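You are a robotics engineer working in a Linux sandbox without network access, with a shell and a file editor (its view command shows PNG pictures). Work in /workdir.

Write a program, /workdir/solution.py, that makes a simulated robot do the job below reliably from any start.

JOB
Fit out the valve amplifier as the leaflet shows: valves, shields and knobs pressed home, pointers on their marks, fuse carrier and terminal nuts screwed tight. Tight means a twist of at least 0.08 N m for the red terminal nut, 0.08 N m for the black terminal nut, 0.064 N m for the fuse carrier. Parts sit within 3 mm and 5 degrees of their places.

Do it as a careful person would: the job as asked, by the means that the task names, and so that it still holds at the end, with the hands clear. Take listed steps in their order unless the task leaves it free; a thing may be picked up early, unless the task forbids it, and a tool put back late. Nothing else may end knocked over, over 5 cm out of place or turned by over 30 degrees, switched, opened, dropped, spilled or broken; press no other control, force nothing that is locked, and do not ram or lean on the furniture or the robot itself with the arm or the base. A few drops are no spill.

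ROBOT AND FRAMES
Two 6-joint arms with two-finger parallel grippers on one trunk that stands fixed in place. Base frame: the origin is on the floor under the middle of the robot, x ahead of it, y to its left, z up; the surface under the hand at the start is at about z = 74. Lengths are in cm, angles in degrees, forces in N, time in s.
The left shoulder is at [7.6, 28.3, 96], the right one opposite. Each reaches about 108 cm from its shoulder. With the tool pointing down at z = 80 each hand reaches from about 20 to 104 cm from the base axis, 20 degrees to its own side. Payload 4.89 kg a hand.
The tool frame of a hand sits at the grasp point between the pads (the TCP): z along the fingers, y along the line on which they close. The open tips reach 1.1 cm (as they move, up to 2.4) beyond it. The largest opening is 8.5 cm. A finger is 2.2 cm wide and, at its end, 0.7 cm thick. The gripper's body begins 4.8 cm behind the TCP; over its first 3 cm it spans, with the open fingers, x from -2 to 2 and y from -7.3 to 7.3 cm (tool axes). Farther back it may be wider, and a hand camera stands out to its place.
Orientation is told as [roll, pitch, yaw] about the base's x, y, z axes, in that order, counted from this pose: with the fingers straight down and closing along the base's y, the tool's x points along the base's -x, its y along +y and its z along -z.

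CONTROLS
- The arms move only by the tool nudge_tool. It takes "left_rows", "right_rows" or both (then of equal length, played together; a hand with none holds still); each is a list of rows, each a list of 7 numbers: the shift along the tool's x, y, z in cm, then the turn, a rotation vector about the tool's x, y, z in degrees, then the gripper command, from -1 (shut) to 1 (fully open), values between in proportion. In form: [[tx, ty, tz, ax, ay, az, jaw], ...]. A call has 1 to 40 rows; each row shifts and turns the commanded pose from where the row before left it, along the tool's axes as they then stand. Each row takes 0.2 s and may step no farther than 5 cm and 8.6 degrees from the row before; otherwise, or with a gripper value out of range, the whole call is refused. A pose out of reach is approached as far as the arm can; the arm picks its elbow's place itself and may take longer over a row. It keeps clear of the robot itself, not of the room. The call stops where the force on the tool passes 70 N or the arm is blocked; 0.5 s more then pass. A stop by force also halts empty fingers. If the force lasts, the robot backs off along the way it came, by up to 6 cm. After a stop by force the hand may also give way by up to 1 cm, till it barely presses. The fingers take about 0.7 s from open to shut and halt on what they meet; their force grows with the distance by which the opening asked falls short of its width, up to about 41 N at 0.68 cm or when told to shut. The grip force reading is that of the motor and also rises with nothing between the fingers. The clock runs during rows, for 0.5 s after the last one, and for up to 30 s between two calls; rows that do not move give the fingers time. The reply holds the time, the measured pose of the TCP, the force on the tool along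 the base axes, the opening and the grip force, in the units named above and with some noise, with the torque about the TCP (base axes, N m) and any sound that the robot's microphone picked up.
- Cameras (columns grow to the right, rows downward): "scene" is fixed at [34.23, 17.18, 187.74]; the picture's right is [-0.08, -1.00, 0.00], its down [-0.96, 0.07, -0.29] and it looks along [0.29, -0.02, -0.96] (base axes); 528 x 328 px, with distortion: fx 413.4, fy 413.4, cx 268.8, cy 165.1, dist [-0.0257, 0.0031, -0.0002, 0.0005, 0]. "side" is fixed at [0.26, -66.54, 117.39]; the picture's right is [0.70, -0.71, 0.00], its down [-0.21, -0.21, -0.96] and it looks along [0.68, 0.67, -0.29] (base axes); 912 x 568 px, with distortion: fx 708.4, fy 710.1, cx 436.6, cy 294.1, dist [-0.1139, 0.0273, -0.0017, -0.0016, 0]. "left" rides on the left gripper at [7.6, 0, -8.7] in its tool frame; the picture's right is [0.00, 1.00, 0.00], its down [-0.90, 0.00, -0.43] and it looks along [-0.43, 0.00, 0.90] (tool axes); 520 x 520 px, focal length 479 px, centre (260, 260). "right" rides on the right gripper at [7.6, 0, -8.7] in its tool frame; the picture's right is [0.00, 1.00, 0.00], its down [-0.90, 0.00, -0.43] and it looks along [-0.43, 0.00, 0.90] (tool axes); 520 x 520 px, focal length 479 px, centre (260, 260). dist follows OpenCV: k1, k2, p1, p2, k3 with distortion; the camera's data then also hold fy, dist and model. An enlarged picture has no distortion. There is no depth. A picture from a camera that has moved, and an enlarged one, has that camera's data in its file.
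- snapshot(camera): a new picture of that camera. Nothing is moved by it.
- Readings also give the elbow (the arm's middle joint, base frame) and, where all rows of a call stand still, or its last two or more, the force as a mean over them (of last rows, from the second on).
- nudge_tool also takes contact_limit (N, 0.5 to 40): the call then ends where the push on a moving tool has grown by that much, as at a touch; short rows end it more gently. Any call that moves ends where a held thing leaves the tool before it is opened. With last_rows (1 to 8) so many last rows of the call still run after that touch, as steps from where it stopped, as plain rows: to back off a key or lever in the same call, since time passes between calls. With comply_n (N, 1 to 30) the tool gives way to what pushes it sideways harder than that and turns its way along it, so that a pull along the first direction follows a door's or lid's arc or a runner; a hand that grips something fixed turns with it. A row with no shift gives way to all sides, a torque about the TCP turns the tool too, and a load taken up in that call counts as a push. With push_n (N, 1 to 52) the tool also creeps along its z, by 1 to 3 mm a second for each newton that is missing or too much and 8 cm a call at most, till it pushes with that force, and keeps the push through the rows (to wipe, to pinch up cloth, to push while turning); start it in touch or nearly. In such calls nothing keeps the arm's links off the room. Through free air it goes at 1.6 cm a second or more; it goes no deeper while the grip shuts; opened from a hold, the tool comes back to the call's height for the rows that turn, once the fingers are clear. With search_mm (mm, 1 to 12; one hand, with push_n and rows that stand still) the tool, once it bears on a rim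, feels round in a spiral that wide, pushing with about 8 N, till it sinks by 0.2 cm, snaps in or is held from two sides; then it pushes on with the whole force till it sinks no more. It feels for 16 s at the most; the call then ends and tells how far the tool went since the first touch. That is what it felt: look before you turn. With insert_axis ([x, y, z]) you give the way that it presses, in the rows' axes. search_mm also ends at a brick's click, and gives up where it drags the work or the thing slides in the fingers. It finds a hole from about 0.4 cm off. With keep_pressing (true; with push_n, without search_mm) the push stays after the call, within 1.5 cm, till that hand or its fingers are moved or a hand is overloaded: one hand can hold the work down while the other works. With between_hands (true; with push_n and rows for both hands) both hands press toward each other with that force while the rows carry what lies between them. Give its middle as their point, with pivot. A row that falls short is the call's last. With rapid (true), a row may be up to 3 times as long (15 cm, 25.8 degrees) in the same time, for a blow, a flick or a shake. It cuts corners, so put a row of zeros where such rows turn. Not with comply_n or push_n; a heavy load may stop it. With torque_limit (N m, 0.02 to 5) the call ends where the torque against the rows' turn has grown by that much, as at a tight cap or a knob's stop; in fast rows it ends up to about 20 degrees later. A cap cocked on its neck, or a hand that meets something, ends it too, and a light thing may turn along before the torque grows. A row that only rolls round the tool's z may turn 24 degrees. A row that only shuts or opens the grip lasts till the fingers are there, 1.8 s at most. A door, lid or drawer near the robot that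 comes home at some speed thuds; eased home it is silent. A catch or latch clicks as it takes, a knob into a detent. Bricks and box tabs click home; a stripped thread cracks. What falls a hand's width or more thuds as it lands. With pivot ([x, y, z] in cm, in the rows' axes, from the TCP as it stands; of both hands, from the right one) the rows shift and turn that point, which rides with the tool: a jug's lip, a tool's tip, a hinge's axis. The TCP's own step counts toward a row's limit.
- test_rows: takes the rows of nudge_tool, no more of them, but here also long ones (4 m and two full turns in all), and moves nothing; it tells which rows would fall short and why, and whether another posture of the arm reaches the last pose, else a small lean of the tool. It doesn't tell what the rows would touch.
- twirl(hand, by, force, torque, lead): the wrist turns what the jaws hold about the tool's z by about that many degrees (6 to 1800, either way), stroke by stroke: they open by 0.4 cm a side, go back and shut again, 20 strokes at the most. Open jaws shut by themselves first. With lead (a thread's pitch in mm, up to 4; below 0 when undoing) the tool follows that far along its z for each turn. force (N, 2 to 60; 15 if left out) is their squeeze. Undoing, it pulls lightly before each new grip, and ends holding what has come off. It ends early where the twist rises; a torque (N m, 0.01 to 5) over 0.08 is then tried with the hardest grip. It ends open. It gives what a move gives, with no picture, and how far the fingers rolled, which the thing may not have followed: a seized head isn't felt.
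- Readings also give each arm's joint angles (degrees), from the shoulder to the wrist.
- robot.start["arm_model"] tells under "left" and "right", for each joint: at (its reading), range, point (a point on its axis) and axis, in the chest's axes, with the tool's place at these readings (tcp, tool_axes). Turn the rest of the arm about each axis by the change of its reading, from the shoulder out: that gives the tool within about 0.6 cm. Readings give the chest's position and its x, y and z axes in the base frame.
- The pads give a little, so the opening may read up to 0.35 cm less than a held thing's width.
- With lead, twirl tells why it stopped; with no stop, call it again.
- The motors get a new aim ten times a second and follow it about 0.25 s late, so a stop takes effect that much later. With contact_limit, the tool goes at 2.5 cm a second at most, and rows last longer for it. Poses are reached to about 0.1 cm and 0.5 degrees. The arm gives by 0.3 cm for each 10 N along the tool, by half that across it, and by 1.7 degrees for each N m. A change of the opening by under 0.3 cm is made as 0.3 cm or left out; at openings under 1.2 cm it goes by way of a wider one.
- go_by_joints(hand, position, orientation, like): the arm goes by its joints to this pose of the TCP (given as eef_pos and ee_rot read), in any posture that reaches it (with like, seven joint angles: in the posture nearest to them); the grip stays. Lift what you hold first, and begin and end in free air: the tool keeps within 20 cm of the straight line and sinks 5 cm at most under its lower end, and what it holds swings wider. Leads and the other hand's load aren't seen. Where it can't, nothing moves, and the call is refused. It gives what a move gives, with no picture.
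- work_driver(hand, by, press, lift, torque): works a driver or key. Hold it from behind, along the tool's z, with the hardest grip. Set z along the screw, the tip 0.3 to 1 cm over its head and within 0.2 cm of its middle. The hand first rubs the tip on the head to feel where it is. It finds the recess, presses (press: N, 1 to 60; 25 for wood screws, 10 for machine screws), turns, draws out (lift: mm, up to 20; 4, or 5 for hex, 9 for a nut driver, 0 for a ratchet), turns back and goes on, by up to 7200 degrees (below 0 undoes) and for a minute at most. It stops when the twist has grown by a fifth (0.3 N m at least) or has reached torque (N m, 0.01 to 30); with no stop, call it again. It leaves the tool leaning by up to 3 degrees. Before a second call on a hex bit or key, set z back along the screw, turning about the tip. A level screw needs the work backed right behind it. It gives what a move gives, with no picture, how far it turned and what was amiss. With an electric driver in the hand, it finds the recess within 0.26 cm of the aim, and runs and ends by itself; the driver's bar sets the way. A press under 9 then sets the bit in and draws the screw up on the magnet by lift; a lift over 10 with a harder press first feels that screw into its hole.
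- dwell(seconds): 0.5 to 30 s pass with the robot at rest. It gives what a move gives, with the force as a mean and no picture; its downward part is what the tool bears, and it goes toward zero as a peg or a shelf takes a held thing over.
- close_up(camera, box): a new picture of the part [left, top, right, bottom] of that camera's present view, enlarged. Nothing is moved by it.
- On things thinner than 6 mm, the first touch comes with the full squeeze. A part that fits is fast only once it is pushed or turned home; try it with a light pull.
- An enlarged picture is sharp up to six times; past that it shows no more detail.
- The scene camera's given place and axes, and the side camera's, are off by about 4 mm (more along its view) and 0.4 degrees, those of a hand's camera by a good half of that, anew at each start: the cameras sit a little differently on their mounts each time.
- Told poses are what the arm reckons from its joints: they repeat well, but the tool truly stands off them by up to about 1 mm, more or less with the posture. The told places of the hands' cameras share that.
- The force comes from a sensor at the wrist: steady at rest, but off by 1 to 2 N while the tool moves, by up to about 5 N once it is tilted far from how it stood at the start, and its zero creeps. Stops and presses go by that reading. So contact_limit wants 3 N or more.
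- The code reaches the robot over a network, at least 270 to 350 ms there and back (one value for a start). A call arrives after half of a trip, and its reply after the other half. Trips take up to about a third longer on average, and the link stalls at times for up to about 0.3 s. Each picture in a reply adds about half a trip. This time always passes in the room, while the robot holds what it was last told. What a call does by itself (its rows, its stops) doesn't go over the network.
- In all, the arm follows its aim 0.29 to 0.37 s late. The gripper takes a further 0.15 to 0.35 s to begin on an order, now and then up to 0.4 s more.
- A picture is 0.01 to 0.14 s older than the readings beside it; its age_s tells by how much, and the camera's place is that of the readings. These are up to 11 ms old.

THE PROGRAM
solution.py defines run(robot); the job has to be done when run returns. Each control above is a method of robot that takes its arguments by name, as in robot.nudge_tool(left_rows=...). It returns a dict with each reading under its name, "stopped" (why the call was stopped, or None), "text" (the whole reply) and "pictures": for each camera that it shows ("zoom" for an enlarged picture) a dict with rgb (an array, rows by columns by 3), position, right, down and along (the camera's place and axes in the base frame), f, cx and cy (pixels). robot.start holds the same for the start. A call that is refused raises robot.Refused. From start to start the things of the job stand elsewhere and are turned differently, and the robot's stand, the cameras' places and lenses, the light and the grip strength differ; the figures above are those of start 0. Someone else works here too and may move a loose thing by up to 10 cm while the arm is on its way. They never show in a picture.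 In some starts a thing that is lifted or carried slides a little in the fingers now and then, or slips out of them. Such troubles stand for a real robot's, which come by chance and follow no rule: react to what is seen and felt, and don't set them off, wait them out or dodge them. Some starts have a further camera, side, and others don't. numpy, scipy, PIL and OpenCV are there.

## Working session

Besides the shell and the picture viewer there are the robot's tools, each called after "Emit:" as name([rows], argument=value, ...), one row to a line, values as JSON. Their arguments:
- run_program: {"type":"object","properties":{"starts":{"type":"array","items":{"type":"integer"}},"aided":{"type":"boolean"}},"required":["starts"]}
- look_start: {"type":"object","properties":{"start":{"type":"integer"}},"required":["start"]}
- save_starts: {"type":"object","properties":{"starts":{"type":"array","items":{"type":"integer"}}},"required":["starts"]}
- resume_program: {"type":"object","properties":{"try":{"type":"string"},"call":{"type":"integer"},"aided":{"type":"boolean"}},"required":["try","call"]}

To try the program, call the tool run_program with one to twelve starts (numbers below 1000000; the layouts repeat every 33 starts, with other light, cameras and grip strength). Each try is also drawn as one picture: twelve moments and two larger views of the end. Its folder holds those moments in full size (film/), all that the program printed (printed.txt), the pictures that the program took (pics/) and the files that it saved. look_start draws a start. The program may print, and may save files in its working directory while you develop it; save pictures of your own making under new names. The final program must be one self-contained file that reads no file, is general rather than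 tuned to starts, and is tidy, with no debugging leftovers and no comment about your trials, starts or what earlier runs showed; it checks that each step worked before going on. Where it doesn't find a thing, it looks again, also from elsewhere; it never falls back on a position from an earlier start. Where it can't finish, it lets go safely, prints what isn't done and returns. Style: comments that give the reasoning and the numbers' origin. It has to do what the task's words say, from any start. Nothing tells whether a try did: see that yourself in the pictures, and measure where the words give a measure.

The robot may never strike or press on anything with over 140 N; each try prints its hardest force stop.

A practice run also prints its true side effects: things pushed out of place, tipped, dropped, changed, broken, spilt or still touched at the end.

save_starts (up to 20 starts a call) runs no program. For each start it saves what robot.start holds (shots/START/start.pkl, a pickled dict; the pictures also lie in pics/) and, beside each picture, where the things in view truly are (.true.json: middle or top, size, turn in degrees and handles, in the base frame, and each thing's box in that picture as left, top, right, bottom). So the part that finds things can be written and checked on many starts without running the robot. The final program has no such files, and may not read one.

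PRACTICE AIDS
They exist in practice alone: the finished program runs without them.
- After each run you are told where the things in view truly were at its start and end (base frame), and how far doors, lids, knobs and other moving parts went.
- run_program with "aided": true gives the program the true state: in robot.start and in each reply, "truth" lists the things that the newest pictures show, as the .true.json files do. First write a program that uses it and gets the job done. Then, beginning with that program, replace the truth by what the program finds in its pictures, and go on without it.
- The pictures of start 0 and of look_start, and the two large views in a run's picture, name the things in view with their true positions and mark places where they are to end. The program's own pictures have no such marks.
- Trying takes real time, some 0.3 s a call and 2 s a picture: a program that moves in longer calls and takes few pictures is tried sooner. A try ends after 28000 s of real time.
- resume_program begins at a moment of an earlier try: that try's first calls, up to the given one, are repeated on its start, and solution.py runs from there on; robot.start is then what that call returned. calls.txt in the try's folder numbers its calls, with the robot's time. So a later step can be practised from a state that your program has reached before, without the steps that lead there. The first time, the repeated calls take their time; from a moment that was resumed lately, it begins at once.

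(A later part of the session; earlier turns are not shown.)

```bash
cd /workdir; cat src/10_geometry.py src/20_robot.py
```

```text
"""Fits out the valve amplifier in the order of its leaflet: terminal nuts, fuse carrier,
knobs, small valves, their shields, rectifier, power valves.

The hands' cameras first tour the table. Models of the chassis and of the parts are fitted
to the edges in those pictures, which gives a picture of the bench against which every grip
and every path is checked. Then, seat by seat:

1. The part is measured from close by, and a grip is chosen that suits both where it lies
   and where it goes. If there is none, it is first laid down elsewhere, or freed.
2. Over its seat the held part is measured again, by both hands' cameras, and lined up.
3. It is lowered by feel, and pushed till it snaps in or screwed till the twist rises.
4. A last look tells whether it is home. Whatever is amiss, or goes wrong on the way, leads
   to a fresh look and another attempt.
"""

from collections import namedtuple
from contextlib import contextmanager, suppress
from dataclasses import dataclass, field, replace
from functools import lru_cache
import itertools

import cv2
import numpy as np
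from scipy import ndimage
from scipy.spatial.transform import Rotation

# ----------------------------------------------------------------------------
# Geometry (cm and degrees throughout)
# ----------------------------------------------------------------------------

X, Y, UP = np.eye(3)
HANDS = ("left", "right")
SIDE = {"left": 1.0, "right": -1.0}

# A pose is a position p and a matrix R whose columns are the frame's axes.
# Most functions also take stacks of them.
Pose = namedtuple("Pose", "p R")
IDENTITY = Pose(np.zeros(3), np.eye(3))


class Trouble(Exception):
    """A step did not work; the message says what was seen or felt."""


def unit(v):
    v = np.asarray(v, float)
    return v / np.maximum(np.linalg.norm(v, axis=-1, keepdims=True), 1e-12)


def length(v):
    return np.linalg.norm(v, axis=-1)


def dot(a, b):
    return np.sum(a * b, axis=-1)


def turn(rotation_vector):
    return Rotation.from_rotvec(rotation_vector, degrees=True).as_matrix()


def turn_between(Ra, Rb):
    """The rotation vector from axes Ra to axes Rb, along the axes Ra."""
    return Rotation.from_matrix(np.swapaxes(Ra, -1, -2) @ Rb).as_rotvec(degrees=True)


def angle(a, b):
    return np.degrees(np.arccos(np.clip(dot(unit(a), unit(b)), -1, 1)))


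def heading(degrees):
    a = np.radians(degrees)
    return np.stack([np.cos(a), np.sin(a), np.zeros_like(a)], -1)


def bearing(v):
    return np.degrees(np.arctan2(v[..., 1], v[..., 0]))


def wrap(degrees):
    return (degrees + 180) % 360 - 180


def axes_about(z, hint=UP):
    """Axes with this z, and with x as near to the hint as it can be."""
    x = hint - dot(hint, z)[..., None] * z
    spare = X - z[..., :1] * z
    x = unit(np.where(length(x)[..., None] > 1e-3, x, spare))
    return np.stack([x, np.cross(z, x), z], -1)


def tool_axes(roll, pitch, yaw):
    """The tool's axes for an orientation as the robot tells it."""
    lean = Rotation.from_euler("xyz", [roll, pitch, yaw], degrees=True).as_matrix()
    return lean @ np.diag([-1.0, 1.0, -1.0])


def place(pose, points):
    """Points given in a frame (or in each of a stack), in the frame's parent."""
    return pose.p[..., None, :] + points @ np.swapaxes(pose.R, -1, -2)


def compose(a, b):
    return Pose(a.p + (a.R @ b.p[..., None])[..., 0], a.R @ b.R)


def inverse(a):
    back = np.swapaxes(a.R, -1, -2)
    return Pose(-(back @ a.p[..., None])[..., 0], back)


def shifted(pose, by):
    return Pose(pose.p + by, pose.R)


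def swung(pose, axis, about):
    """The pose turned about a point, the shortest way, till its z is this axis."""
    R = turn(angle(pose.R[:, 2], axis) * unit(np.cross(pose.R[:, 2], axis)))
    return Pose(about + R @ (pose.p - about), R @ pose.R)


def pick_out(poses, index):
    return Pose(poses.p[index], poses.R[index])


def stack(poses):
    return Pose(np.array([a.p for a in poses]), np.array([a.R for a in poses]))


@dataclass
class Solid:
    """A box, or a cylinder about its z, with its half sizes."""
    pose: Pose
    half: np.ndarray
    round: bool = False
    material: str = None

    def distance(self, points):
        """Signed distance from the surface."""
        q = np.abs((points - self.pose.p) @ self.pose.R)
        if self.round:
            q = [np.hypot(q[..., 0], q[..., 1]) - self.half[0], q[..., 2] - self.half[2]]
        else:
            q = [q[..., k] - self.half[k] for k in range(3)]
        outside = np.sqrt(sum(np.maximum(a, 0) ** 2 for a in q))
        return outside + np.minimum(np.maximum.reduce(q), 0)

    def corners(self):
        return place(self.pose, self.half * np.array(list(itertools.product((-1, 1), repeat=3))))

    def entry(self, eye, rays):
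        """At what multiple of its length each ray from the eye meets this solid."""
        o = (eye - self.pose.p) @ self.pose.R
        d = rays @ self.pose.R
        d = np.where(np.abs(d) < 1e-9, 1e-9, d)
        a, b = (-self.half - o) / d, (self.half - o) / d
        enter, leave = np.minimum(a, b).max(-1), np.maximum(a, b).min(-1)
        if self.round:
            dd = d[..., 0] ** 2 + d[..., 1] ** 2
            middle = -(d[..., 0] * o[0] + d[..., 1] * o[1]) / dd
            square = middle ** 2 - (o[0] ** 2 + o[1] ** 2 - self.half[0] ** 2) / dd
            half_chord = np.sqrt(np.maximum(square, 0))
            enter = np.maximum(enter, middle - half_chord)
            leave = np.minimum(leave, middle + half_chord)
        return np.where((enter < leave) & (leave > 0), enter, np.inf)


class Heap:
    """A soft thing, given by the 1 cm cubes that it fills."""

    def __init__(self, frame, corner, filled):
        self.frame, self.corner = frame, corner
        self.field = ndimage.distance_transform_edt(~filled) - ndimage.distance_transform_edt(filled)
        self.field -= 0.5 * np.sign(self.field)
        ends = box(frame, *np.column_stack([corner, corner + filled.shape]))
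        self.pose, self.half = ends.pose, ends.half

    def distance(self, points):
        cells = (points - self.frame.p) @ self.frame.R - self.corner
        return ndimage.map_coordinates(self.field, cells.T, order=1, mode="nearest")


def box(frame, xs, ys, zs, material=None):
    low, high = np.array([xs, ys, zs], float).T
    return Solid(Pose(place(frame, (low + high)[None] / 2)[0], frame.R), (high - low) / 2,
                 material=material)


def cylinder(frame, x, y, radius, zs):
    solid = box(frame, (x - radius, x + radius), (y - radius, y + radius), zs)
    return replace(solid, round=True)


def clearance(solids, centres, radii):
    """Per row of spheres, the least gap to any solid (3 cm counts as far)."""
    gap = np.full(centres.shape[:-1], 3.0)
    flat = centres.reshape(-1, 3)
    radii = np.broadcast_to(radii, gap.shape).ravel()
    gap = gap.ravel()
    for solid in solids:
        extent = np.abs(solid.pose.R) @ solid.half + 3.0
        near = np.nonzero(np.abs(flat[:, 2] - solid.pose.p[2]) < extent[2] + radii)[0]
        for k in (0, 1):
            near = near[np.abs(flat[near, k] - solid.pose.p[k]) < extent[k] + radii[near]]
        if len(near):
            gap[near] = np.minimum(gap[near], solid.distance(flat[near]) - radii[near])
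    return gap.reshape(centres.shape[:-1]).min(-1)


def hidden(solids, eye, points):
    behind = np.zeros(points.shape[:-1], bool)
    for solid in solids:
        behind |= solid.entry(eye, points - eye) < 1
    return behind


# ----------------------------------------------------------------------------
# The robot's shape and kinematics
# ----------------------------------------------------------------------------

# Link lengths, read off robot.start["arm_model"] with all joints at zero. The
# right arm is the mirror image of the left.
SHOULDER = np.array([6.0, 42.0, 96.0])
UPPER_ARM, FOREARM, WRIST_SIDE, WRIST_LINK, WRIST_TO_TCP = 42.5, 39.2, 13.4, 10.0, 24.2
# The joints' ranges less a few degrees. The elbow stays bent and the fifth joint
# away from 0 and 180, where the arm is singular.
JOINT_LOW = np.array([-165, -90, 9, -60, 22, -171])
JOINT_HIGH = np.array([165, 107, 158, 267, 158, 171])

FULL_OPENING = 8.5
# The hand camera in the tool frame; its axes are right, down and along.
CAMERA = Pose(np.array([7.6, 0, -8.7]),
              np.array([[0, -0.9025, -0.4307], [1, 0, 0], [0, -0.4307, 0.9025]]))
PAD_HALF_WIDTH, PAD_LENGTH, PAD_THICKNESS = 1.1, 3.75, 0.7

Posture = namedtuple("Posture", "joints slack elbow wrist_1 wrist_2 across link")


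def posture(hand, pose):
    """Inverse kinematics, elbow up. `slack` is the angle left to the nearest
    joint limit: below zero the pose is out of reach."""
    mirror = np.array([1, SIDE[hand], 1])
    x, z = pose.R[..., 0] * mirror, pose.R[..., 2] * mirror
    wrist_2 = pose.p * mirror - WRIST_TO_TCP * z - SHOULDER
    rho = np.maximum(length(wrist_2[..., :2]), WRIST_SIDE + 1e-6)
    swing = bearing(wrist_2) + np.degrees(np.arcsin(WRIST_SIDE / rho))
    out, across = heading(swing), heading(swing + 90)
    link = unit(np.cross(z, across))
    wrist_1 = wrist_2 - WRIST_LINK * link
    r, h = dot(wrist_1, out), wrist_1[..., 2]
    cosine = (r * r + h * h - UPPER_ARM ** 2 - FOREARM ** 2) / (2 * UPPER_ARM * FOREARM)
    bend = np.arccos(np.clip(cosine, -1, 1))
    lift = np.arctan2(r, h) - np.arctan2(FOREARM * np.sin(bend),
                                         UPPER_ARM + FOREARM * np.cos(bend))
    joints = np.degrees(np.stack([
        -np.radians(swing), lift, bend,
        lift + bend - np.arctan2(-link[..., 2], dot(link, out)),
        np.arccos(np.clip(-dot(z, across), -1, 1)),
        np.arctan2(dot(x, np.cross(z, link)), -dot(x, link))], -1))
    slack = np.minimum(joints - JOINT_LOW, JOINT_HIGH - joints).min(-1)
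    # With its broad side to the wrist, the gripper meets that 17 degrees sooner.
    slack = np.minimum(slack, JOINT_HIGH[4] - 17 * np.sin(np.radians(joints[..., 5])) ** 2 - joints[..., 4])
    elbow = UPPER_ARM * (np.sin(lift)[..., None] * out + np.cos(lift)[..., None] * UP)
    return Posture(joints, slack, *[(a + SHOULDER) * mirror for a in (elbow, wrist_1, wrist_2)],
                   across * mirror, link * mirror)


def tool_pose(hand, joints):
    """Forward kinematics, the inverse of `posture`."""
    mirror = np.array([1, SIDE[hand], 1])
    out, across = heading(-joints[..., 0]), heading(90 - joints[..., 0])
    _, lift, bend, q4, q5, q6 = np.radians(np.moveaxis(joints, -1, 0))[..., None]
    link = np.cos(lift + bend - q4) * out - np.sin(lift + bend - q4) * UP
    z = np.sin(q5) * np.cross(across, link) - np.cos(q5) * across
    x = np.sin(q6) * np.cross(z, link) - np.cos(q6) * link
    p = SHOULDER - WRIST_SIDE * across + WRIST_LINK * link + WRIST_TO_TCP * z
    for reach, lean in ((UPPER_ARM, lift), (FOREARM, lift + bend)):
        p = p + reach * (np.sin(lean) * out + np.cos(lean) * UP)
    x, z = x * mirror, z * mirror
    return Pose(p * mirror, np.stack([x, np.cross(z, x), z], -1))


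def arm_spheres(hand, pose):
    """Spheres round the elbow, forearm and wrist housings: centres and radii."""
    a = posture(hand, pose)
    forearm_end = a.wrist_1 + (WRIST_SIDE - 0.7) * a.across
    centres = [a.elbow + k * (forearm_end - a.elbow) for k in np.linspace(0, 1, 6)]
    centres += [a.wrist_1 + 5 * a.across, a.wrist_1, a.wrist_1 - 2 * a.link, a.wrist_2,
                a.wrist_2 - 2 * pose.R[..., 2]]
    return np.stack(centres, -2), np.array([7.5, 5.5, 5, 5, 5, 5.5, 5, 5, 5, 5, 5])


def tip_reach(opening):
    """How far the tips reach beyond the TCP: the fingers swing on 5.7 cm links,
    from 1.1 cm when open to 2.4 cm when nearly shut."""
    sideways = 3.72 - (FULL_OPENING - opening) / 2
    return np.sqrt(5.7 ** 2 - sideways ** 2) - 3.24


def hand_spheres(opening):
    """Spheres that fill the hand, in the tool frame: centres and radii. The
    sizes are the data sheet's, and the rest is taken from a side view."""
    y, tip = opening / 2, tip_reach(opening)
    finger = [(x, y + t, tip, 0) for x in (-1.05, 1.05) for t in (0, PAD_THICKNESS)]
    finger += [(x, y + 0.35, tip - d, 0.35) for x in (-0.75, 0, 0.75) for d in (0.35, 1.1)]
    finger += [(x, y + 0.35, tip - d, 0.35) for x in (-0.75, 0.75) for d in (1.9, 2.7, 3.4)]
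    finger += [(x, y + 0.95, tip - d, 0.38) for x in (-0.55, 0.55) for d in (0.95, 2, 3)]
    for x in (-0.9, 0.9):
        finger += [(x, y + 0.9, tip - 4.5, 0.85), (x, y + 2.0, tip - 4.9, 0.8),
                   (x, y / 2 + 4.0, tip - 6.9, 1.0), (x, y / 4 + 5.3, tip - 9.2, 1.1),
                   (x, y / 2 + 1.1, tip - 6.8, 0.9)]
    body = [(x, side, -6.0, 1.2) for x in (-0.8, 0.8) for side in (-1.2, 1.2)]
    # The gripper's base is 10.5 cm across from 8 cm behind the TCP on.
    body += [(4.35 * np.cos(a), 4.35 * np.sin(a), -8.9, 0.95) for a in np.arange(16) * np.pi / 8]
    body += [(0, 0, -13, 5.3), (0, 0, -17, 4.5), (0, 0, -20, 4.0)]
    body += [(6.2, 0, -11.4, 1.1), (8.1, -0.4, -9.9, 1.75), (8.1, 0.4, -9.9, 1.75)]
    spheres = np.array(finger + [(x, -side, z, r) for x, side, z, r in finger] + body)
    return spheres[:, :3], spheres[:, 3]


def finger_solids(tool, opening):
    """The fingers as boxes, to tell what they hide from the hand's camera."""
    y, tip = opening / 2, tip_reach(opening)
    solids = []
    for side in (-1, 1):
        for half, near, far, zs in ((1.15, 0.0, 0.75, (tip - 4.0, tip + 0.05)),
                                    (1.05, 0.6, 1.45, (tip - 4.0, tip - 0.5)),
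                                    (2.0, -0.1, 3.5, (-9.0, tip - 3.9))):
            solids.append(box(tool, (-half, half), sorted((side * (y + near), side * (y + far))), zs))
    return solids


def rod(start, end, radius):
    frame = Pose(start, axes_about(unit(end - start)))
    return cylinder(frame, 0, 0, radius, (0, length(end - start)))


def arm_solids(hand, pose, opening):
    """One arm and its hand, as obstacles to the other arm and to its view."""
    a = posture(hand, pose)
    forearm_end = a.wrist_1 + WRIST_SIDE * a.across
    z = pose.R[:, 2]
    return [rod(SHOULDER * [1, SIDE[hand], 1], a.elbow, 9.0),
            rod(a.elbow - 7 * unit(forearm_end - a.elbow), forearm_end, 6.5),
            rod(forearm_end + 5 * a.across, a.wrist_1 - 5 * a.across, 5.5),
            rod(a.wrist_1 - 6 * a.link, a.wrist_2 + 5 * a.link, 5.0),
            rod(a.wrist_2 - 6 * z, pose.p - 8 * z, 5.0),
            box(pose, (-2, 2), (-7, 7), (-9.5, -4.8)),
            box(pose, (2, 10), (-2.2, 2.2), (-12.5, -8))] + finger_solids(pose, opening)
```

```bash
cd /workdir; cat src/70_arms.py
```

```text
# ----------------------------------------------------------------------------
# Moving the arms
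# ----------------------------------------------------------------------------

# Per row: a little under the 5 cm and 8.6 degrees that nudge_tool allows.
FREE_STEP, CARRY_STEP, NEAR_STEP, TURN_STEP = 4.7, 3.5, 2.0, 8.2
MAX_ROWS = 40
# Room kept on the way. The arm cuts corners and lags, by up to a centimetre.
TRAVEL_ROOM = 1.6
# The growth of the force that counts as a touch; the sensor is off by 2 N on the move.
TOUCH = 4.5

# Where an idle hand waits: off the table's front corner, out of the other one's way.
PARKED = {hand: Pose(np.array([33, SIDE[hand] * 58, TABLE_HEIGHT + 30]), tool_axes(0, 0, 0)) for hand in HANDS}

# Directions from which a camera may look at a place: up to 66 degrees off the vertical.
LOOKOUTS = np.array([UP] + [
    np.cos(np.radians(lean)) * UP + np.sin(np.radians(lean)) * heading(a)
    for lean in (11, 22, 33, 44, 55, 66) for a in middles(min(lean // 2 + 1, 20)) * 360])


def line(start, end):
    """The straight path between two poses, as a function of 0..1."""
    about = turn_between(start.R, end.R)
    return lambda t: Pose(start.p + t[:, None] * (end.p - start.p), start.R @ turn(t[:, None] * about))


def joint_path(hand, poses):
    """The path through these poses that is straight in the joints, so that it
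    stays within reach and within the joints' ranges."""
    joints = posture(hand, stack(poses)).joints
    way = np.append(0, np.cumsum(length(np.diff(joints, axis=0) * [1, 1, 1, 0.4, 0.4, 0.2]) + 1e-6))
    return lambda t: tool_pose(hand, np.stack([np.interp(t * way[-1], way, q) for q in joints.T], -1))


def paced(path, step):
    """Poses along a path, a row apart, with a gentle start and end."""
    t = np.linspace(0, 1, 301)
    poses = path(t)
    effort = np.maximum(length(np.diff(poses.p, axis=0)) / step,
                        length(turn_between(poses.R[:-1], poses.R[1:])) / TURN_STEP)
    effort = np.append(0, np.cumsum(effort + 1e-9))
    for count in itertools.count(1):
        pace = np.minimum(1, 0.4 * np.minimum(np.arange(count) + 1, count - np.arange(count)))
        if pace.sum() >= effort[-1]:
            return path(np.interp(np.cumsum(pace) * effort[-1] / pace.sum(), effort, t))


def inward(hand, point):
    """The level direction from a point to the arm's shoulder."""
    return unit((SHOULDER * [1, SIDE[hand], 1] - point) * [1, 1, 0])


def raised(hand, pose, height):
    """The pose lifted to this height, and drawn towards the shoulder as far as it
    must be to stay within reach."""
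    p = pose.p + max(height - pose.p[2], 0) * UP + np.arange(0, 30, 0.5)[:, None] * inward(hand, pose.p)
    reached = posture(hand, Pose(p, np.broadcast_to(pose.R, (len(p), 3, 3)))).slack > -1
    return Pose(p[reached.argmax()], pose.R) if reached.any() else pose


class Link:
    """The robot's controls and its newest readings."""

    def __init__(self, robot):
        self.robot, self.reading = robot, robot.start
        self.snaps = 0  # how often a push fit was heard to snap in, less how often one popped out

    def call(self, control, **arguments):
        try:
            reply = getattr(self.robot, control)(**arguments)
        except self.robot.Refused as refusal:
            raise Trouble(f"{control} was refused: {refusal}") from None
        if "left_eef_pos" in reply:
            self.reading = reply
        heard = str(reply.get("heard"))
        self.snaps += heard.count("snap") - heard.count("pop")
        return reply


class Arm:
    def __init__(self, hand, link, bench):
        self.hand, self.link, self.bench = hand, link, bench
        self.other = None
        self.asked_opening = FULL_OPENING
        self.held, self.held_width = None, 0.0
        self.mount = IDENTITY  # how the camera sits against its told place

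    def read(self, name):
        return np.array(self.link.reading[f"{self.hand}_{name}"], float)

    @property
    def pose(self):
        return Pose(self.read("eef_pos"), tool_axes(*self.read("ee_rot")))

    @property
    def opening(self):
        return float(np.clip(self.read("grip_width"), 0, FULL_OPENING))

    def solids(self):
        return arm_solids(self.hand, self.pose, self.opening)

    def load(self):
        """What the hand holds, where it is now."""
        return self.held and Part(self.held.shape, compose(self.pose, self.held.pose))

    def obstacles(self):
        # While the other arm works, this one gives it a wide berth: the robot's own
        # guard stops the arms well before they would touch.
        berth = 5.0 if self.other.held else 0.0
        other = [replace(solid, half=solid.half + berth) for solid in self.other.solids()]
        return self.bench.obstacles() + self.bench.cloths + other

    def room(self, poses, obstacles, opening=None, with_load=True):
        """For each pose, the least gap between the obstacles and the arm, the
        hand and what it carries; -1 if it is out of reach."""
        if opening is None:
            opening = self.opening if self.held else self.asked_opening
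        centres, radii = hand_spheres(opening)
        if self.held and with_load:
            load, load_radii = self.held.spheres()
            centres, radii = np.vstack([centres, load]), np.append(radii, load_radii)
        arm_centres, arm_radii = arm_spheres(self.hand, poses)
        gap = clearance(obstacles, np.concatenate([place(poses, centres), arm_centres], -2),
                        np.append(radii, arm_radii))
        return np.where(posture(self.hand, poses).slack > -5, gap, -1)

    def rows(self, *legs):
        """Rows from the present pose through these stacks of poses."""
        p, R = map(np.concatenate, zip(stack([self.pose]), *legs))
        shifts = (np.diff(p, axis=0)[:, None] @ R[:-1])[:, 0]
        return [self.row(*step) for step in zip(shifts, turn_between(R[:-1], R[1:]))]

    def row(self, shift=(0, 0, 0), about=(0, 0, 0)):
        jaw = np.clip(2 * self.asked_opening / FULL_OPENING - 1, -1, 1)
        return [float(a) for a in (*shift, *about, jaw)]

    def nudge(self, rows, **options):
        for first in range(0, len(rows), MAX_ROWS):
            reply = self.link.call("nudge_tool", **{self.hand + "_rows": rows[first:first + MAX_ROWS]},
                                   **options)
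            if reply["stopped"]:
                break
        return reply

    def follow(self, path, step):
        """Runs along a path through free air, and checks that it got there."""
        poses = paced(path, step)
        reply = self.nudge(self.rows(poses) + [self.row()])
        self.check_grip()
        if reply["stopped"]:
            raise Trouble(f"the {self.hand} arm was stopped on its way: {reply['stopped']}")
        if length(self.pose.p - poses.p[-1]) > 1.5:
            raise Trouble(f"the {self.hand} arm fell short of where it was sent")

    def move(self, goal, step=NEAR_STEP):
        self.follow(line(self.pose, goal), step)

    def feel(self, start, goal, step):
        """Goes to a start close by and from there straight to the goal, unless it
        touches something first; tells whether it did."""
        legs = paced(line(self.pose, start), step), paced(line(start, goal), step)
        reply = self.nudge(self.rows(*legs), contact_limit=TOUCH)
        self.check_grip()
        return bool(reply["stopped"])

    def push(self, force, **search):
        """Pushes straight down with this force, and eases off again. Gives the
        height of the fingertips under the load."""
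        down = -self.pose.R[2]
        # The tool creeps the faster the more force is missing, so a hard push
        # is made in two stages, lest it overshoot.
        for stage in (force / 2, force) if force > 35 else (force,):
            self.nudge([self.row()] * 8, push_n=stage, insert_axis=down.tolist(), **search)
        self.check_grip()
        height = self.pose.p[2] - tip_reach(self.opening) * down[2]
        # The arm gives 0.3 cm for each 10 N. A search takes that load off by itself.
        if not search:
            self.nudge([self.row(-0.016 * force * down)] * 2)
        return height

    def wipe(self, by):
        """Shifts the tool slowly while it bears down lightly on what it touches."""
        rows = [self.row()] * 3 + self.rows(paced(line(self.pose, shifted(self.pose, by)), 0.25))
        self.nudge(rows + [self.row()] * 3, push_n=TOUCH, insert_axis=(-self.pose.R[2]).tolist())

    def grip(self, opening):
        self.asked_opening = opening
        return self.nudge([self.row()])

    def take(self, part):
        """Notes a part that the fingers have shut on, and so drawn into their middle plane."""
        by_ends = abs(part.axis[1]) > 0.7
        pose = swung(part.pose, unit(part.axis * (Y if by_ends else X + UP)), part.middle)
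        self.held, self.held_width = Part(part.shape, shifted(pose, -part.middle * Y)), self.opening

    def holds(self):
        return self.opening > 0.6 * self.held_width

    def check_grip(self):
        if self.held and not self.holds():
            raise Trouble(f"the {self.held.shape.name} has slipped out of the fingers")

    def twirl(self, degrees, torque):
        """Turns what is between the fingers along its thread. Gives how far the fingers
        rolled before the twist rose to this torque, or None if it never did."""
        reply = self.link.call("twirl", hand=self.hand, by=degrees, force=15, torque=torque,
                               lead=float(np.sign(degrees)) * THREAD_PITCH)
        self.asked_opening = self.opening
        return abs(reply["fingers rolled"]) if "torque" in (reply["stopped"] or "") else None

    def in_the_open(self, pose, obstacles):
        """The pose, lifted straight up out of a narrow place if it is in one."""
        lifted = stack([raised(self.hand, pose, pose.p[2] + k) for k in range(12)])
        room = self.room(lifted, obstacles)
        room[np.minimum.accumulate(room) < min(room[0], 0.5) - 0.3] = -1
        return pick_out(lifted, np.minimum(room, TRAVEL_ROOM + 0.4).argmax())

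    def route(self, start, goal, obstacles):
        """The lowest free path between two poses, or None. A low path is short,
        and what may slip from the fingers on it does not fall far."""
        ends = self.room(stack([start, goal]), obstacles) - 0.15
        halfway = pick_out(joint_path(self.hand, [start, goal])(np.array([0.5])), 0)
        for height, back in ((0, 0), (8, 0), (13, 0), (18, 0), (23, 0), (18, 15), (29, 0),
                             (29, 15), (36, 0), (36, 25), (45, 10)):
            height += TABLE_HEIGHT
            stops = [start, raised(self.hand, start, height), raised(self.hand, goal, height), goal]
            if back:
                stops.insert(2, raised(self.hand, shifted(halfway, -back * X), height))
            path = joint_path(self.hand, stops)
            poses = path(np.linspace(0, 1, 70))
            # Near its ends a path can't have more room than they have.
            wanted = np.minimum.reduce([np.full(70, TRAVEL_ROOM)] + [
                room + 0.15 * length(poses.p - end.p) for room, end in zip(ends, (start, goal))])
            if (self.room(poses, obstacles) >= wanted).all():
                return path
        return None

    def try_travel(self, goal):
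        """Goes to the goal if there is a free way; tells whether there was. Narrow
        places are left and entered in moves of their own, which cut no corners."""
        obstacles = self.obstacles()
        start, end = (self.in_the_open(pose, obstacles) for pose in (self.pose, goal))
        path = self.route(start, end, obstacles)
        if path is not None:
            if length(start.p - self.pose.p) > 0.5:
                self.move(start)
            self.follow(path, CARRY_STEP if self.held else FREE_STEP)
            if length(end.p - goal.p) > 0.5:
                self.move(goal)
        return path is not None

    def travel(self, goal):
        if not self.try_travel(goal):
            raise Trouble(f"there is no free way for the {self.hand} arm")

    def park(self):
        if length(self.pose.p - PARKED[self.hand].p) > 5:
            self.travel(PARKED[self.hand])

    def look_at(self, target, distance, cost, facing=None):
        """Goes to the best free pose from which the camera looks at the target; tells whether
        there is one. `cost` rates the camera's places; 1 is worth as much as a 120 degree move."""
        rolls = np.arange(0, 360, 30)
        eyes = np.repeat(target + distance * LOOKOUTS, len(rolls), 0)
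        axes = axes_about(unit(target - eyes), X) @ turn(np.tile(rolls, len(LOOKOUTS))[:, None] * UP)
        poses = compose(Pose(eyes, axes), inverse(CAMERA))
        there = posture(self.hand, poses)
        way = np.abs(there.joints - posture(self.hand, self.pose).joints).max(-1)
        costs = np.repeat(cost(target + distance * LOOKOUTS), len(rolls)) + way / 120
        if facing is not None:
            costs += angle(axes[..., 1] * [1, 1, 0], facing) / 30
        order = [k for k in np.argsort(costs) if there.slack[k] > 2 and np.isfinite(costs[k])]
        obstacles = self.obstacles()
        for first in range(0, len(order), 30):
            batch = pick_out(poses, order[first:first + 30])
            # The fingers must be free to open and to shut there.
            rooms = [self.room(batch, obstacles, opening) for opening in np.linspace(0, FULL_OPENING, 3)]
            free = np.min(rooms, 0) > TRAVEL_ROOM + 0.6
            if free.any() and self.try_travel(pick_out(batch, free.argmax())):
                return True
        return False

    def picture(self, enlarged=False):
        if enlarged:
            picture = self.link.call("close_up", camera=self.hand, box=[130, 130, 390, 390])["pictures"]["zoom"]
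        else:
            picture = self.link.call("snapshot", camera=self.hand)["pictures"][self.hand]
        view = View(picture, self.hand, self.mount)
        view.reading = self.pose
        view.blockers = finger_solids(view.tool, self.opening) + self.other.solids()
        return view
```

```bash
cd /workdir; cat src/85_handling.py src/90_job.py
```

```text
# ----------------------------------------------------------------------------
# Handling the parts
# ----------------------------------------------------------------------------

# A held part waits this far above its seat while it is measured.
HOVER = 1.3
# Push fits take 45 N at the most, and the force sensor is off by a few newtons.
FINGER_PUSH = 49


class Fitter:
    """The moves that touch a part."""

    def __init__(self, link, bench, arms, scout, planner):
        self.link, self.bench, self.arms = link, bench, arms
        self.scout, self.planner = scout, planner

    def approach(self, part, plan):
        """Lowers the hand onto a loose part, after a last look at it. Gives the arm,
        the pose from which it came down, and the part's pose in the tool frame."""
        arm = self.arms[plan.hand]
        arm.other.park()
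        arm.asked_opening = plan.opening
        arm.travel(plan.pick.above)
        view = self.scout.prepare(arm.picture())
        seen = self.scout.confirm(part, view)
        change = compose(seen.pose, inverse(part.pose))
        tool, above = (view.aim(compose(change, pose)) for pose in plan.pick)
        part.pose = seen.pose
        if arm.feel(above, tool, 0.4):
            # Just short of the goal it is only the ground under the fingertips. They
            # need a little room, since they reach farther as they shut.
            if length(arm.pose.p - tool.p) > 0.35:
                arm.move(above)
                raise Trouble(f"the hand met something on its way to the {part.shape.name}")
            room = tip_reach(plan.width) - tip_reach(plan.opening) + 0.1
            arm.move(shifted(arm.pose, room * unit(above.p - tool.p)))
        return arm, above, compose(inverse(arm.pose), view.aim(part.pose))

    def pick(self, part, plan):
        """Takes the part and lifts it. Gives the arm."""
        with self.planner.trying(plan.pick):
            arm, above, pose = self.approach(part, plan)
            arm.grip(0)
            # The opening may read up to 0.35 cm less than the width.
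            if not -0.4 < (opening := arm.opening) - plan.width < 0.25:
                arm.grip(plan.opening)
                arm.move(above)
                raise Trouble(f"the fingers shut to {opening:.1f} cm on the {part.shape.name}")
            arm.take(Part(part.shape, pose))
            self.bench.parts.remove(part)
            arm.move(above)
        return arm

    def stroke(self, part, plan):
        """Rolls or shoves a part over its ground, unless something holds it up."""
        # Should the like be called for again, then this one has not done it.
        self.planner.failed.append(plan.pick.tool)
        arm = self.approach(part, plan)[0]
        start = arm.pose
        if not plan.rolls:
            arm.feel(start, shifted(start, plan.by), 0.4)
            arm.move(shifted(arm.pose, -SHOVE_GAP * unit(plan.by)))
        elif arm.feel(start, shifted(start, -0.7 * UP), 0.1):
            arm.wipe(plan.by)
        part.pose = shifted(part.pose, (arm.pose.p - start.p) * (X + Y) / (1 + plan.rolls))
        self.withdraw(arm)

    def leave(self, arm, seat=None):
        """Notes the held part as standing where it is now."""
        part = replace(arm.load(), seat=seat)
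        self.bench.parts.append(part)
        arm.held = None
        return part

    def withdraw(self, arm):
        arm.move(raised(arm.hand, arm.pose, arm.pose.p[2] + APPROACH))

    def put_down(self, arm):
        """Sets the held part down at a free place, feeling for the table."""
        arm.other.park()
        width = arm.opening
        stop = self.planner.put_down(arm.hand, arm.held, round(width, 1))
        arm.travel(stop.above)
        if not arm.feel(stop.above, shifted(stop.tool, DROP * UP), 0.4):
            arm.feel(arm.pose, shifted(stop.tool, -2 * DROP * UP), 0.15)
        self.leave(arm)
        self.let_go(arm, width)

    def line_up(self, arm, step, seat):
        """The pose of the tool that holds the part just over its seat. The pictures show
        both, so that the errors of the cameras' places drop out. If that pose is far from
        the present one, the hand goes there and looks again."""
        name = step.shape.name
        for _ in range(4):
            views = [self.scout.view_of_seat(arm, seat), *self.scout.side_views(arm, seat)]
            seen, edges = in_hand(arm.held, views)
            if edges < LEAST_MERIT:
                raise Trouble(f"the {name} can't be made out between the fingers")
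            arm.held = seen
            now = compose(views[0].tool, seen.pose)
            goal = shifted(self.bench.home(step, seat), (step.rim - step.home + HOVER) * UP)
            if step.shape is not KNOB:
                goal = Pose(goal.p, swung(now, UP, now.p).R)
            tool = views[0].aim(compose(goal, inverse(seen.pose)))
            ends = stack([tool, shifted(tool, -HOVER * UP)])
            if arm.room(ends, arm.obstacles(), with_load=False).min() < -0.1:
                raise Trouble(f"the {name} has slid too far in the fingers")
            if length(goal.p - now.p) < 0.45 and length(turn_between(goal.R, now.R)) < 3:
                return tool
            arm.move(tool)
        raise Trouble(f"the {name} does not come to rest over the {seat.name}")

    def insert(self, arm, step, seat):
        """Lowers the held part into its seat. A push fit is pushed home as far as the
        grip can, and a threaded part is set on its thread. Gives the part."""
        snaps, travel = self.link.snaps, step.travel
        for attempt in range(3):
            start = self.line_up(arm, step, seat)
            end = shifted(start, -(HOVER + travel) * UP)
            arm.feel(start, shifted(end, -0.6 * UP), 0.2 if travel < 3 else 0.3)
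            short = arm.pose.p[2] - end.p[2]
            # A shield has half a millimetre of play round its socket, so it has to feel its
            # way over that. Other parts do so only as a last resort, since it tugs at the chassis.
            if short > 0.5 and (attempt == 2 or (step.shape is SHIELD and short < 1.3)):
                arm.push(step.push, search_mm=3)
            elif short > 0.2 or not step.thread:
                arm.push(step.push)
            short, snapped = arm.pose.p[2] - end.p[2], self.link.snaps > snaps
            # A nut that goes down too far has gone beside its post.
            if abs(short) < 0.35 if step.thread else snapped or short < min(travel - 0.3, 1.3):
                return self.leave(arm, seat)
            arm.move(start)
        raise Trouble(f"the {step.shape.name} does not find its way onto the {seat.name}")

    def set_in(self, part, step, seat, plan):
        """Takes a loose part to its seat, and makes it fast there if that grip can. Gives the
        seated part and the arm."""
        arm = self.pick(part, plan)
        arm.travel(raised(arm.hand, plan.put.tool, plan.put.tool.p[2] + step.travel + HOVER))
        snaps = self.link.snaps
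        with self.planner.trying(plan.put):
            part = self.insert(arm, step, seat)
        if step.thread and angle(arm.pose.R[:, 2], -UP) < 2:
            self.screw(part, step, arm)
        else:
            arm.grip(plan.opening)
            self.withdraw(arm)
            # Only now is it sure that the hand has not pulled it out again.
            part.fast = not step.thread and self.link.snaps > snaps
        return part, arm

    def come_down(self, part, height, width, **wishes):
        """Lowers a hand from above till its fingertips are at this height on a part that
        stands on its seat: open round it if it is this wide there, else shut. Gives the arm."""
        tips = part.pose.p + height * part.axis
        hand, stop = self.planner.from_above(part, tips, width, 0.55 if width else 0.05, **wishes)
        if hand is None:
            raise Trouble(f"no hand can get at the {part.shape.name} from above")
        arm = self.arms[hand]
        arm.other.park()
        with self.planner.trying(stop):
            arm.travel(shifted(stop.above, 0.5 * UP))
            arm.grip(width and width + 1.1)
            view = self.scout.view_of_seat(arm, part.seat)
            tool, above = map(view.aim, stop)
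            if arm.feel(above, tool, 0.3) and width and arm.pose.p[2] > tool.p[2] + 0.4:
                raise Trouble(f"the hand met something on its way to the {part.shape.name}")
        return arm

    def surround(self, part, **wishes):
        return self.come_down(part, part.shape.handle, part.shape.handle_width, **wishes)

    def let_go(self, arm, width):
        arm.grip(width + 1.1)
        self.withdraw(arm)

    def press(self, part, step):
        """Presses a part home with the shut fingertips on its top. No push fit takes more
        than this, so one that is felt to be right down is fast. Gives the arm."""
        arm = self.come_down(part, part.shape.length, 0)
        top = self.bench.home(step, part.seat).p[2] + part.shape.length
        part.fast = abs(arm.push(FINGER_PUSH) - top) < 0.4
        self.withdraw(arm)
        return arm

    def straighten(self, part, step):
        """Sets a part upright that leans in its seat, and pushes it in. The open fingers
        nudge it over its foot before they shut. Gives the arm."""
        # If it is fast already, its snap has been counted.
        lean, snaps = part.axis * (X + Y), self.link.snaps - part.fast
        arm = self.surround(part, closing=unit(lean))
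        arm.feel(arm.pose, shifted(arm.pose, -part.shape.handle * lean), 0.1)
        arm.grip(0)
        arm.push(step.push)
        self.let_go(arm, part.shape.handle_width)
        part.fast = self.link.snaps > snaps
        return arm

    def screw(self, part, step, arm=None):
        """Screws a part tight, with the hand that still holds it from above if there
        is one. Gives the arm."""
        arm = arm or self.surround(part, rolls=range(0, 181, 15))
        if part.fast:
            # It went tight before it was home, so it sits askew: back it off first.
            arm.twirl(-720, 2 * step.torque)
        # A call gives about three turns, and the longest thread has six and a half.
        # It is tight once a fresh grip can't turn it any farther.
        rolled = (arm.twirl(1800, step.torque) for _ in range(7))
        part.fast = any(degrees is not None and degrees < 60 for degrees in rolled)
        self.withdraw(arm)
        return arm

    def turn_to_mark(self, knob):
        """Turns a knob on its shaft till it points at its mark. Gives the arm."""
        error = self.bench.pointer_error(knob)
        arm = self.surround(knob, rolls=(0, -15 * round(error / 15)))
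        arm.grip(0)
        arm.move(Pose(arm.pose.p, turn(error * UP) @ arm.pose.R))
        self.let_go(arm, KNOB.handle_width)
        return arm
# ----------------------------------------------------------------------------
# The job
# ----------------------------------------------------------------------------

# Moves and mishaps allowed for one seat. Clearing the way, laying the part down to
# take it anew, setting it in and pressing it come to four without any mishap.
ATTEMPTS = 14


class Job:
    def __init__(self, robot):
        self.link, self.bench = Link(robot), Bench()
        self.arms = {hand: Arm(hand, self.link, self.bench) for hand in HANDS}
        self.arms["left"].other, self.arms["right"].other = self.arms["right"], self.arms["left"]
        self.scout, self.planner = Scout(self.link, self.bench, self.arms), Planner(self.bench)
        self.fitter = Fitter(self.link, self.bench, self.arms, self.scout, self.planner)
        self.to_do = [(step, seat) for step in STEPS for seat in step.seats]
        # A knob turns at a touch, and the later steps bring the hands close to them.
        self.to_do += [(step, seat) for step, seat in self.to_do if step.shape is KNOB]

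    def next_part(self, step):
        """A loose part for this step, just examined. Of like parts, the left one
        goes to the left seat, so that the arms keep to their sides."""
        onward = step.seats[-1].y - step.seats[0].y
        for _ in range(4):
            if step.shape in self.bench.missing():
                self.scout.search(step.shape)
            if parts := self.bench.loose(step.shape):
                part = min(parts, key=lambda part: onward * self.bench.local(part.middle)[1])
                if self.scout.examine(part):
                    return part
        raise Trouble(f"the {step.shape.name} is nowhere to be seen")

    def clear_the_way(self, part):
        """Frees a part that no hand can take well, by shoving or rolling it out or by taking a neighbour
        away. Tells whether either can be done."""
        if plan := self.planner.way_out(part):
            self.fitter.stroke(part, plan)
        elif other := self.planner.in_the_way(part):
            if self.scout.examine(other) and (aside := self.planner.aside(other)):
                self.fitter.put_down(self.fitter.pick(other, aside))
        return bool(plan or other)

    def fetch(self, step, seat):
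        """Brings a part to the seat, or else does what has to come first."""
        part = self.next_part(step)
        plan, straight = self.planner.next_move(part, step, seat)
        if plan is None and self.clear_the_way(part):
            return
        plan = plan or self.planner.aside(part, limit=np.inf)
        if plan is None:
            raise Trouble(f"no hand can get at the {part.shape.name}")
        if straight:
            part, arm = self.fitter.set_in(part, step, seat, plan)
            self.scout.inspect(part, step, arm)
        else:
            self.fitter.put_down(self.fitter.pick(part, plan))

    def make_good(self, part, step):
        """Does what a part on its seat still needs."""
        if abs(self.bench.pointer_error(part)) > ANGLE_TOLERANCE:
            arm = self.fitter.turn_to_mark(part)
        elif step.thread:
            arm = self.fitter.screw(part, step)
        elif angle(part.axis, UP) > ANGLE_TOLERANCE:
            arm = self.fitter.straighten(part, step)
        else:
            arm = self.fitter.press(part, step)
        self.scout.inspect(part, step, arm)

    def free_hands(self):
        """Gets the hands out of narrow places and empty, after something went wrong."""
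        for arm in self.arms.values():
            if arm.held and not arm.holds():
                self.scout.last_seen[arm.held.shape] = arm.load().pose.p
                arm.held = None
            if arm.room(stack([arm.pose]), arm.obstacles())[0] < 1:
                with suppress(Trouble):
                    self.fitter.withdraw(arm)
            if arm.held:
                self.fitter.put_down(arm)

    def take_stock(self, step, seat):
        """Frees the hands, and looks at what should be on the seat. A part that was lost
        over its seat may have fallen into it."""
        self.free_hands()
        bench, lost_at = self.bench, self.scout.last_seen.get(step.shape)
        part, home = bench.on_seat(step, seat), bench.home(step, seat)
        lost_here = lost_at is not None and length((lost_at - home.p)[:2]) < 1.5
        if not part and lost_here and step.shape in bench.missing():
            part = Part(step.shape, home, seat)
            bench.parts.append(part)
        if part:
            self.scout.inspect(part, step)

    def fit(self, step, seat):
        """Works at one seat till its part is home, whatever goes wrong on the way."""
        unsure = True
        for _ in range(ATTEMPTS):
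            try:
                if unsure:
                    self.take_stock(step, seat)
                unsure, part = False, self.bench.on_seat(step, seat)
                if part is None:
                    problem = f"the {step.shape.name} is not on the {seat.name}"
                    self.fetch(step, seat)
                elif flaw := self.bench.flaw(part, step):
                    problem = f"the {step.shape.name} {flaw}"
                    self.make_good(part, step)
                else:
                    return
            except Trouble as trouble:
                unsure, problem = True, trouble
        raise Trouble(problem)

    def work(self):
        self.scout.survey()
        while self.to_do:
            self.fit(*self.to_do[0])
            self.to_do.pop(0)

    def finish(self):
        self.free_hands()
        for arm in self.arms.values():
            arm.park()


def run(robot):
    job = Job(robot)
    for stage in (job.work, job.finish):
        try:
            stage()
        except Trouble as trouble:
            print(f"Stopped: {trouble}.")
    for shape, seat in dict.fromkeys((step.shape, seat) for step, seat in job.to_do):
        print(f"Not done: the {shape.name} on the {seat.name}.")
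    if not job.to_do:
        print("The amplifier is fitted out.")
```

```bash
cd /workdir; ls runs | tail -15; grep -rhoa "[^\"']*left the tool[^\"']*" runs/*/printed.txt 2>/dev/null | sort | uniq -c | sort -rn | head; cat dev/log.py
```

```text
023_start227
023_start230
024_start220
025_start297
025_start298
025_start301
025_start302
025_start304
025_start307
025_start308
025_start310
025_start312
025_start315
025_start316
025_start319
# ---- development only: log every call ----
import pickle as _pickle, time as _time, traceback as _tb
np.set_printoptions(precision=2, suppress=True, linewidth=200)
_LOG = []
_NOTES = open("notes.txt", "w")
_LINK = []
_SHAPES = {s.name: s for s in (POWER_VALVE, RECTIFIER, SMALL_VALVE, SHIELD, KNOB, RED_NUT, BLACK_NUT, FUSE_CARRIER)}
def _note(*a):
    t = _LINK[0].reading.get("t", 0) if _LINK else 0
    print(f"[{len(_LOG)} t{t:.0f}]", *a, file=_NOTES, flush=True)
_call = Link.call
def _logged(self, control, **arguments):
    _LINK[:] = [self]
    t0 = _time.time()
    reply = _call(self, control, **arguments)
    slim = {k: v for k, v in reply.items() if k != "pictures"}
    slim["pictures"] = {c: {k: v for k, v in p.items() if k != "rgb"} for c, p in reply.get("pictures", {}).items()}
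    _LOG.append((control, arguments, slim, _time.time() - t0, _time.process_time()))
    h = arguments.get("hand") or next((h for h in HANDS if h + "_rows" in arguments), None)
    known = ("t:", "left_", "right_", "chest") + (() if reply.get("stopped") else ("stops so far",))
    extra = [r for r in reply["text"].splitlines() if not r.startswith(known) and "joints allow" not in r]
    if h and (extra or len(arguments) > 1):
        _note("    .", control[:5], h[0], {k: v for k, v in arguments.items() if k in ("push_n", "by")} or "", np.array(reply[h + "_eef_pos"]),
              "F", np.array(reply[h + "_ft_force"]), "w", reply[h + "_grip_width"], "; ".join(extra)[:260])
    return reply
Link.call = _logged
def _save():
    _pickle.dump(_LOG, open("log.pkl", "wb"))
def _wrap(owner, name, say):
    old = owner[name] if isinstance(owner, dict) else getattr(owner, name)
    def new(*a, **k):
        r = old(*a, **k)
        s = say(r, *a, **k)
        if s: _note(s)
        return r
    if isinstance(owner, dict): owner[name] = new
    else: setattr(owner, name, new)
def _p(part): return f"{part.shape.name} {part.middle} ax{part.axis}"
def _slant(p):
    h = compose(inverse(p.put.tool), p.goal).R[:, 2]
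    return "ends" if abs(h[1]) > .7 else round(float(np.degrees(np.arctan2(-h[0], -h[2]))))
def _plan(p): return p and f"{p.hand} slant {_slant(p)} lean {angle(p.pick.tool.R[:, 2], -UP):.0f} cost {p.cost:.1f} w {p.width}/{p.opening:.2f}"
def _inhand(r, held, views):
    r, e = r; d = compose(r.pose, inverse(held.pose))
    each = [round(support(part_edges(Part(r.shape, compose(views[0].tool, r.pose)), [v], 0.12)), 2) for v in views]
    return f"  in_hand({len(views)}) foot {r.pose.p} d {r.pose.p - held.pose.p} turn {Rotation.from_matrix(d.R).as_rotvec(degrees=True).round(1)} edges {each}"
_G = globals()
_wrap(_G, "calibrate", lambda r, b, v: f"calibrate {r[1]:.2f} {b.frame.p} yaw {bearing(b.frame.R[:, 0]):.2f}")
_wrap(_G, "find_leaflet", lambda r, b, v: f"leaflet {r[1]:.2f} {b.local(r[0].p)}")
_wrap(_G, "find_parts", lambda r, b, v, w, *a: f"find_parts {len(r)} of {len(w)} " + ("; ".join(map(_p, r)) if len(w) < 5 else ""))
_wrap(_G, "measured", lambda r, b, p, v: f"  measured({len(v)}) {r[1]:.2f} {_p(r[0])} moved {length(r[0].middle - p.middle):.2f} mark {top_mark(r[0], v):.2f}")
_wrap(_G, "in_hand", _inhand)
_wrap(_G, "find_board", lambda r, v: f"board {r[1]:.2f}")
_wrap(_G, "seen_on_seat", lambda r, b, st, seat, v: f"  on_seat({len(v)}) {r[0].pose.p - b.home(st, seat).p} tilt {np.degrees(r[0].axis[:2]).round(1)} yaw {bearing(r[0].pose.R[:, 0]):.1f} edges {r[1]:.2f} bare {bareness(b, r[0], seat, v):.2f}")
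_wrap(Scout, "side_views", lambda r, s, a, seat: "  side " + (f"{angle(r[0].camera.p - a.load().middle, compose(a.pose, CAMERA).p - a.load().middle):.0f} apart" if r else "NONE"))
_wrap(Bench, "drag_chassis", lambda r, b, by: f"DRAG {by.p} {bearing(by.R[:, 0]):.1f}")
_wrap(Scout, "confirm", lambda r, s, p, v: "  confirm " + ("unseen" if r is p else f"{r.middle - p.middle} {angle(r.axis, p.axis):.1f} merit {merit(s.bench, r, [v], support(part_edges(r, [v], 0.12))):.2f}"))
_wrap(Planner, "next_move", lambda r, *a: f"  plan {_plan(r[0])} straight {r[1]}")
_wrap(Planner, "way_out", lambda r, s, p: "  way_out " + (f"{r.hand} {r.cost:.1f} by {r.by} rolls {r.rolls}" if r else "None"))
_wrap(Planner, "in_the_way", lambda r, s, p: "  in_the_way " + (_p(r) if r else "None"))
_wrap(Fitter, "straighten", lambda r, s, p, st: "STRAIGHTENED")
_wrap(Fitter, "turn_to_mark", lambda r, s, p: "TURNED")
_wrap(Arm, "take", lambda r, a, p: f"  take w {a.opening:.2f} off {p.middle[1]:.2f} {p.axis[1]:.2f}")
_init = Trouble.__init__
def _trouble(self, *a):
    _init(self, *a); _note("TROUBLE", *a)
Trouble.__init__ = _trouble
def _state(job):
    b = job.bench; P = lambda a: (a.p, a.R)
    return dict(frame=P(b.frame), dragged=P(b.dragged), leaflet=b.leaflet and P(b.leaflet), cloths=[(h.corner, h.field < 0) for h in b.cloths],
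                parts=[(p.shape.name, P(p.pose), p.seat and p.seat.name, p.fast) for p in b.parts], casts=job.scout.casts,
                arms={h: (P(a.mount), a.asked_opening) for h, a in job.arms.items()}, left=len(job.to_do), call=len(_LOG),
                random=RANDOM.bit_generator.state)
def _restore(job, d):
    b = job.bench; seats = {s.name: s for s in SEATS}
    b.frame, b.leaflet = Pose(*d["frame"]), d["leaflet"] and Pose(*d["leaflet"])
    b.dragged = Pose(*d.get('dragged', IDENTITY))
    b.cloths = [Heap(b.frame, c, f) for c, f in d["cloths"]]
    b.parts = [Part(_SHAPES[n], Pose(*p), seats.get(s), fast) for n, p, s, fast in d["parts"]]
    job.scout.casts = d["casts"]; job.to_do = job.to_do[len(job.to_do) - d["left"]:]
    for h, (m, o) in d["arms"].items(): job.arms[h].mount, job.arms[h].asked_opening = Pose(*m), o
    RANDOM.bit_generator.state = d["random"]
_STATES = []
_fit = Job.fit
def _fit_logged(self, step, seat):
    _STATES.append(_state(self)); _pickle.dump(_STATES, open("states.pkl", "wb")); _save()
    _note(f"== {len(_STATES) - 1} {step.shape.name} -> {seat.name}")
    if len(_STATES) > _G.get("_LIMIT", 99): raise Trouble("dev limit")
    try:
        return _fit(self, step, seat)
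    except Trouble:
        if not _G.get("_SKIP"): raise
        _note("SKIPPED")
Job.fit = _fit_logged
if "_RESUME" in _G:
    import base64 as _b64, zlib as _z
    _d = _pickle.loads(_z.decompress(_b64.b64decode(_RESUME)))
    def _work(self):
        _restore(self, _d)
        while self.to_do:
            self.fit(*self.to_do[0]); self.to_do.pop(0)
    Job.work = _work
_run = run
def run(robot):
    t0 = _time.time()
    try:
        _run(robot)
    except Exception:
        _note(_tb.format_exc()); print("CRASH", _tb.format_exc()[-300:])
    _note(f"end real {_time.time() - t0:.0f} cpu {_time.process_time():.0f}")
    _save()
```

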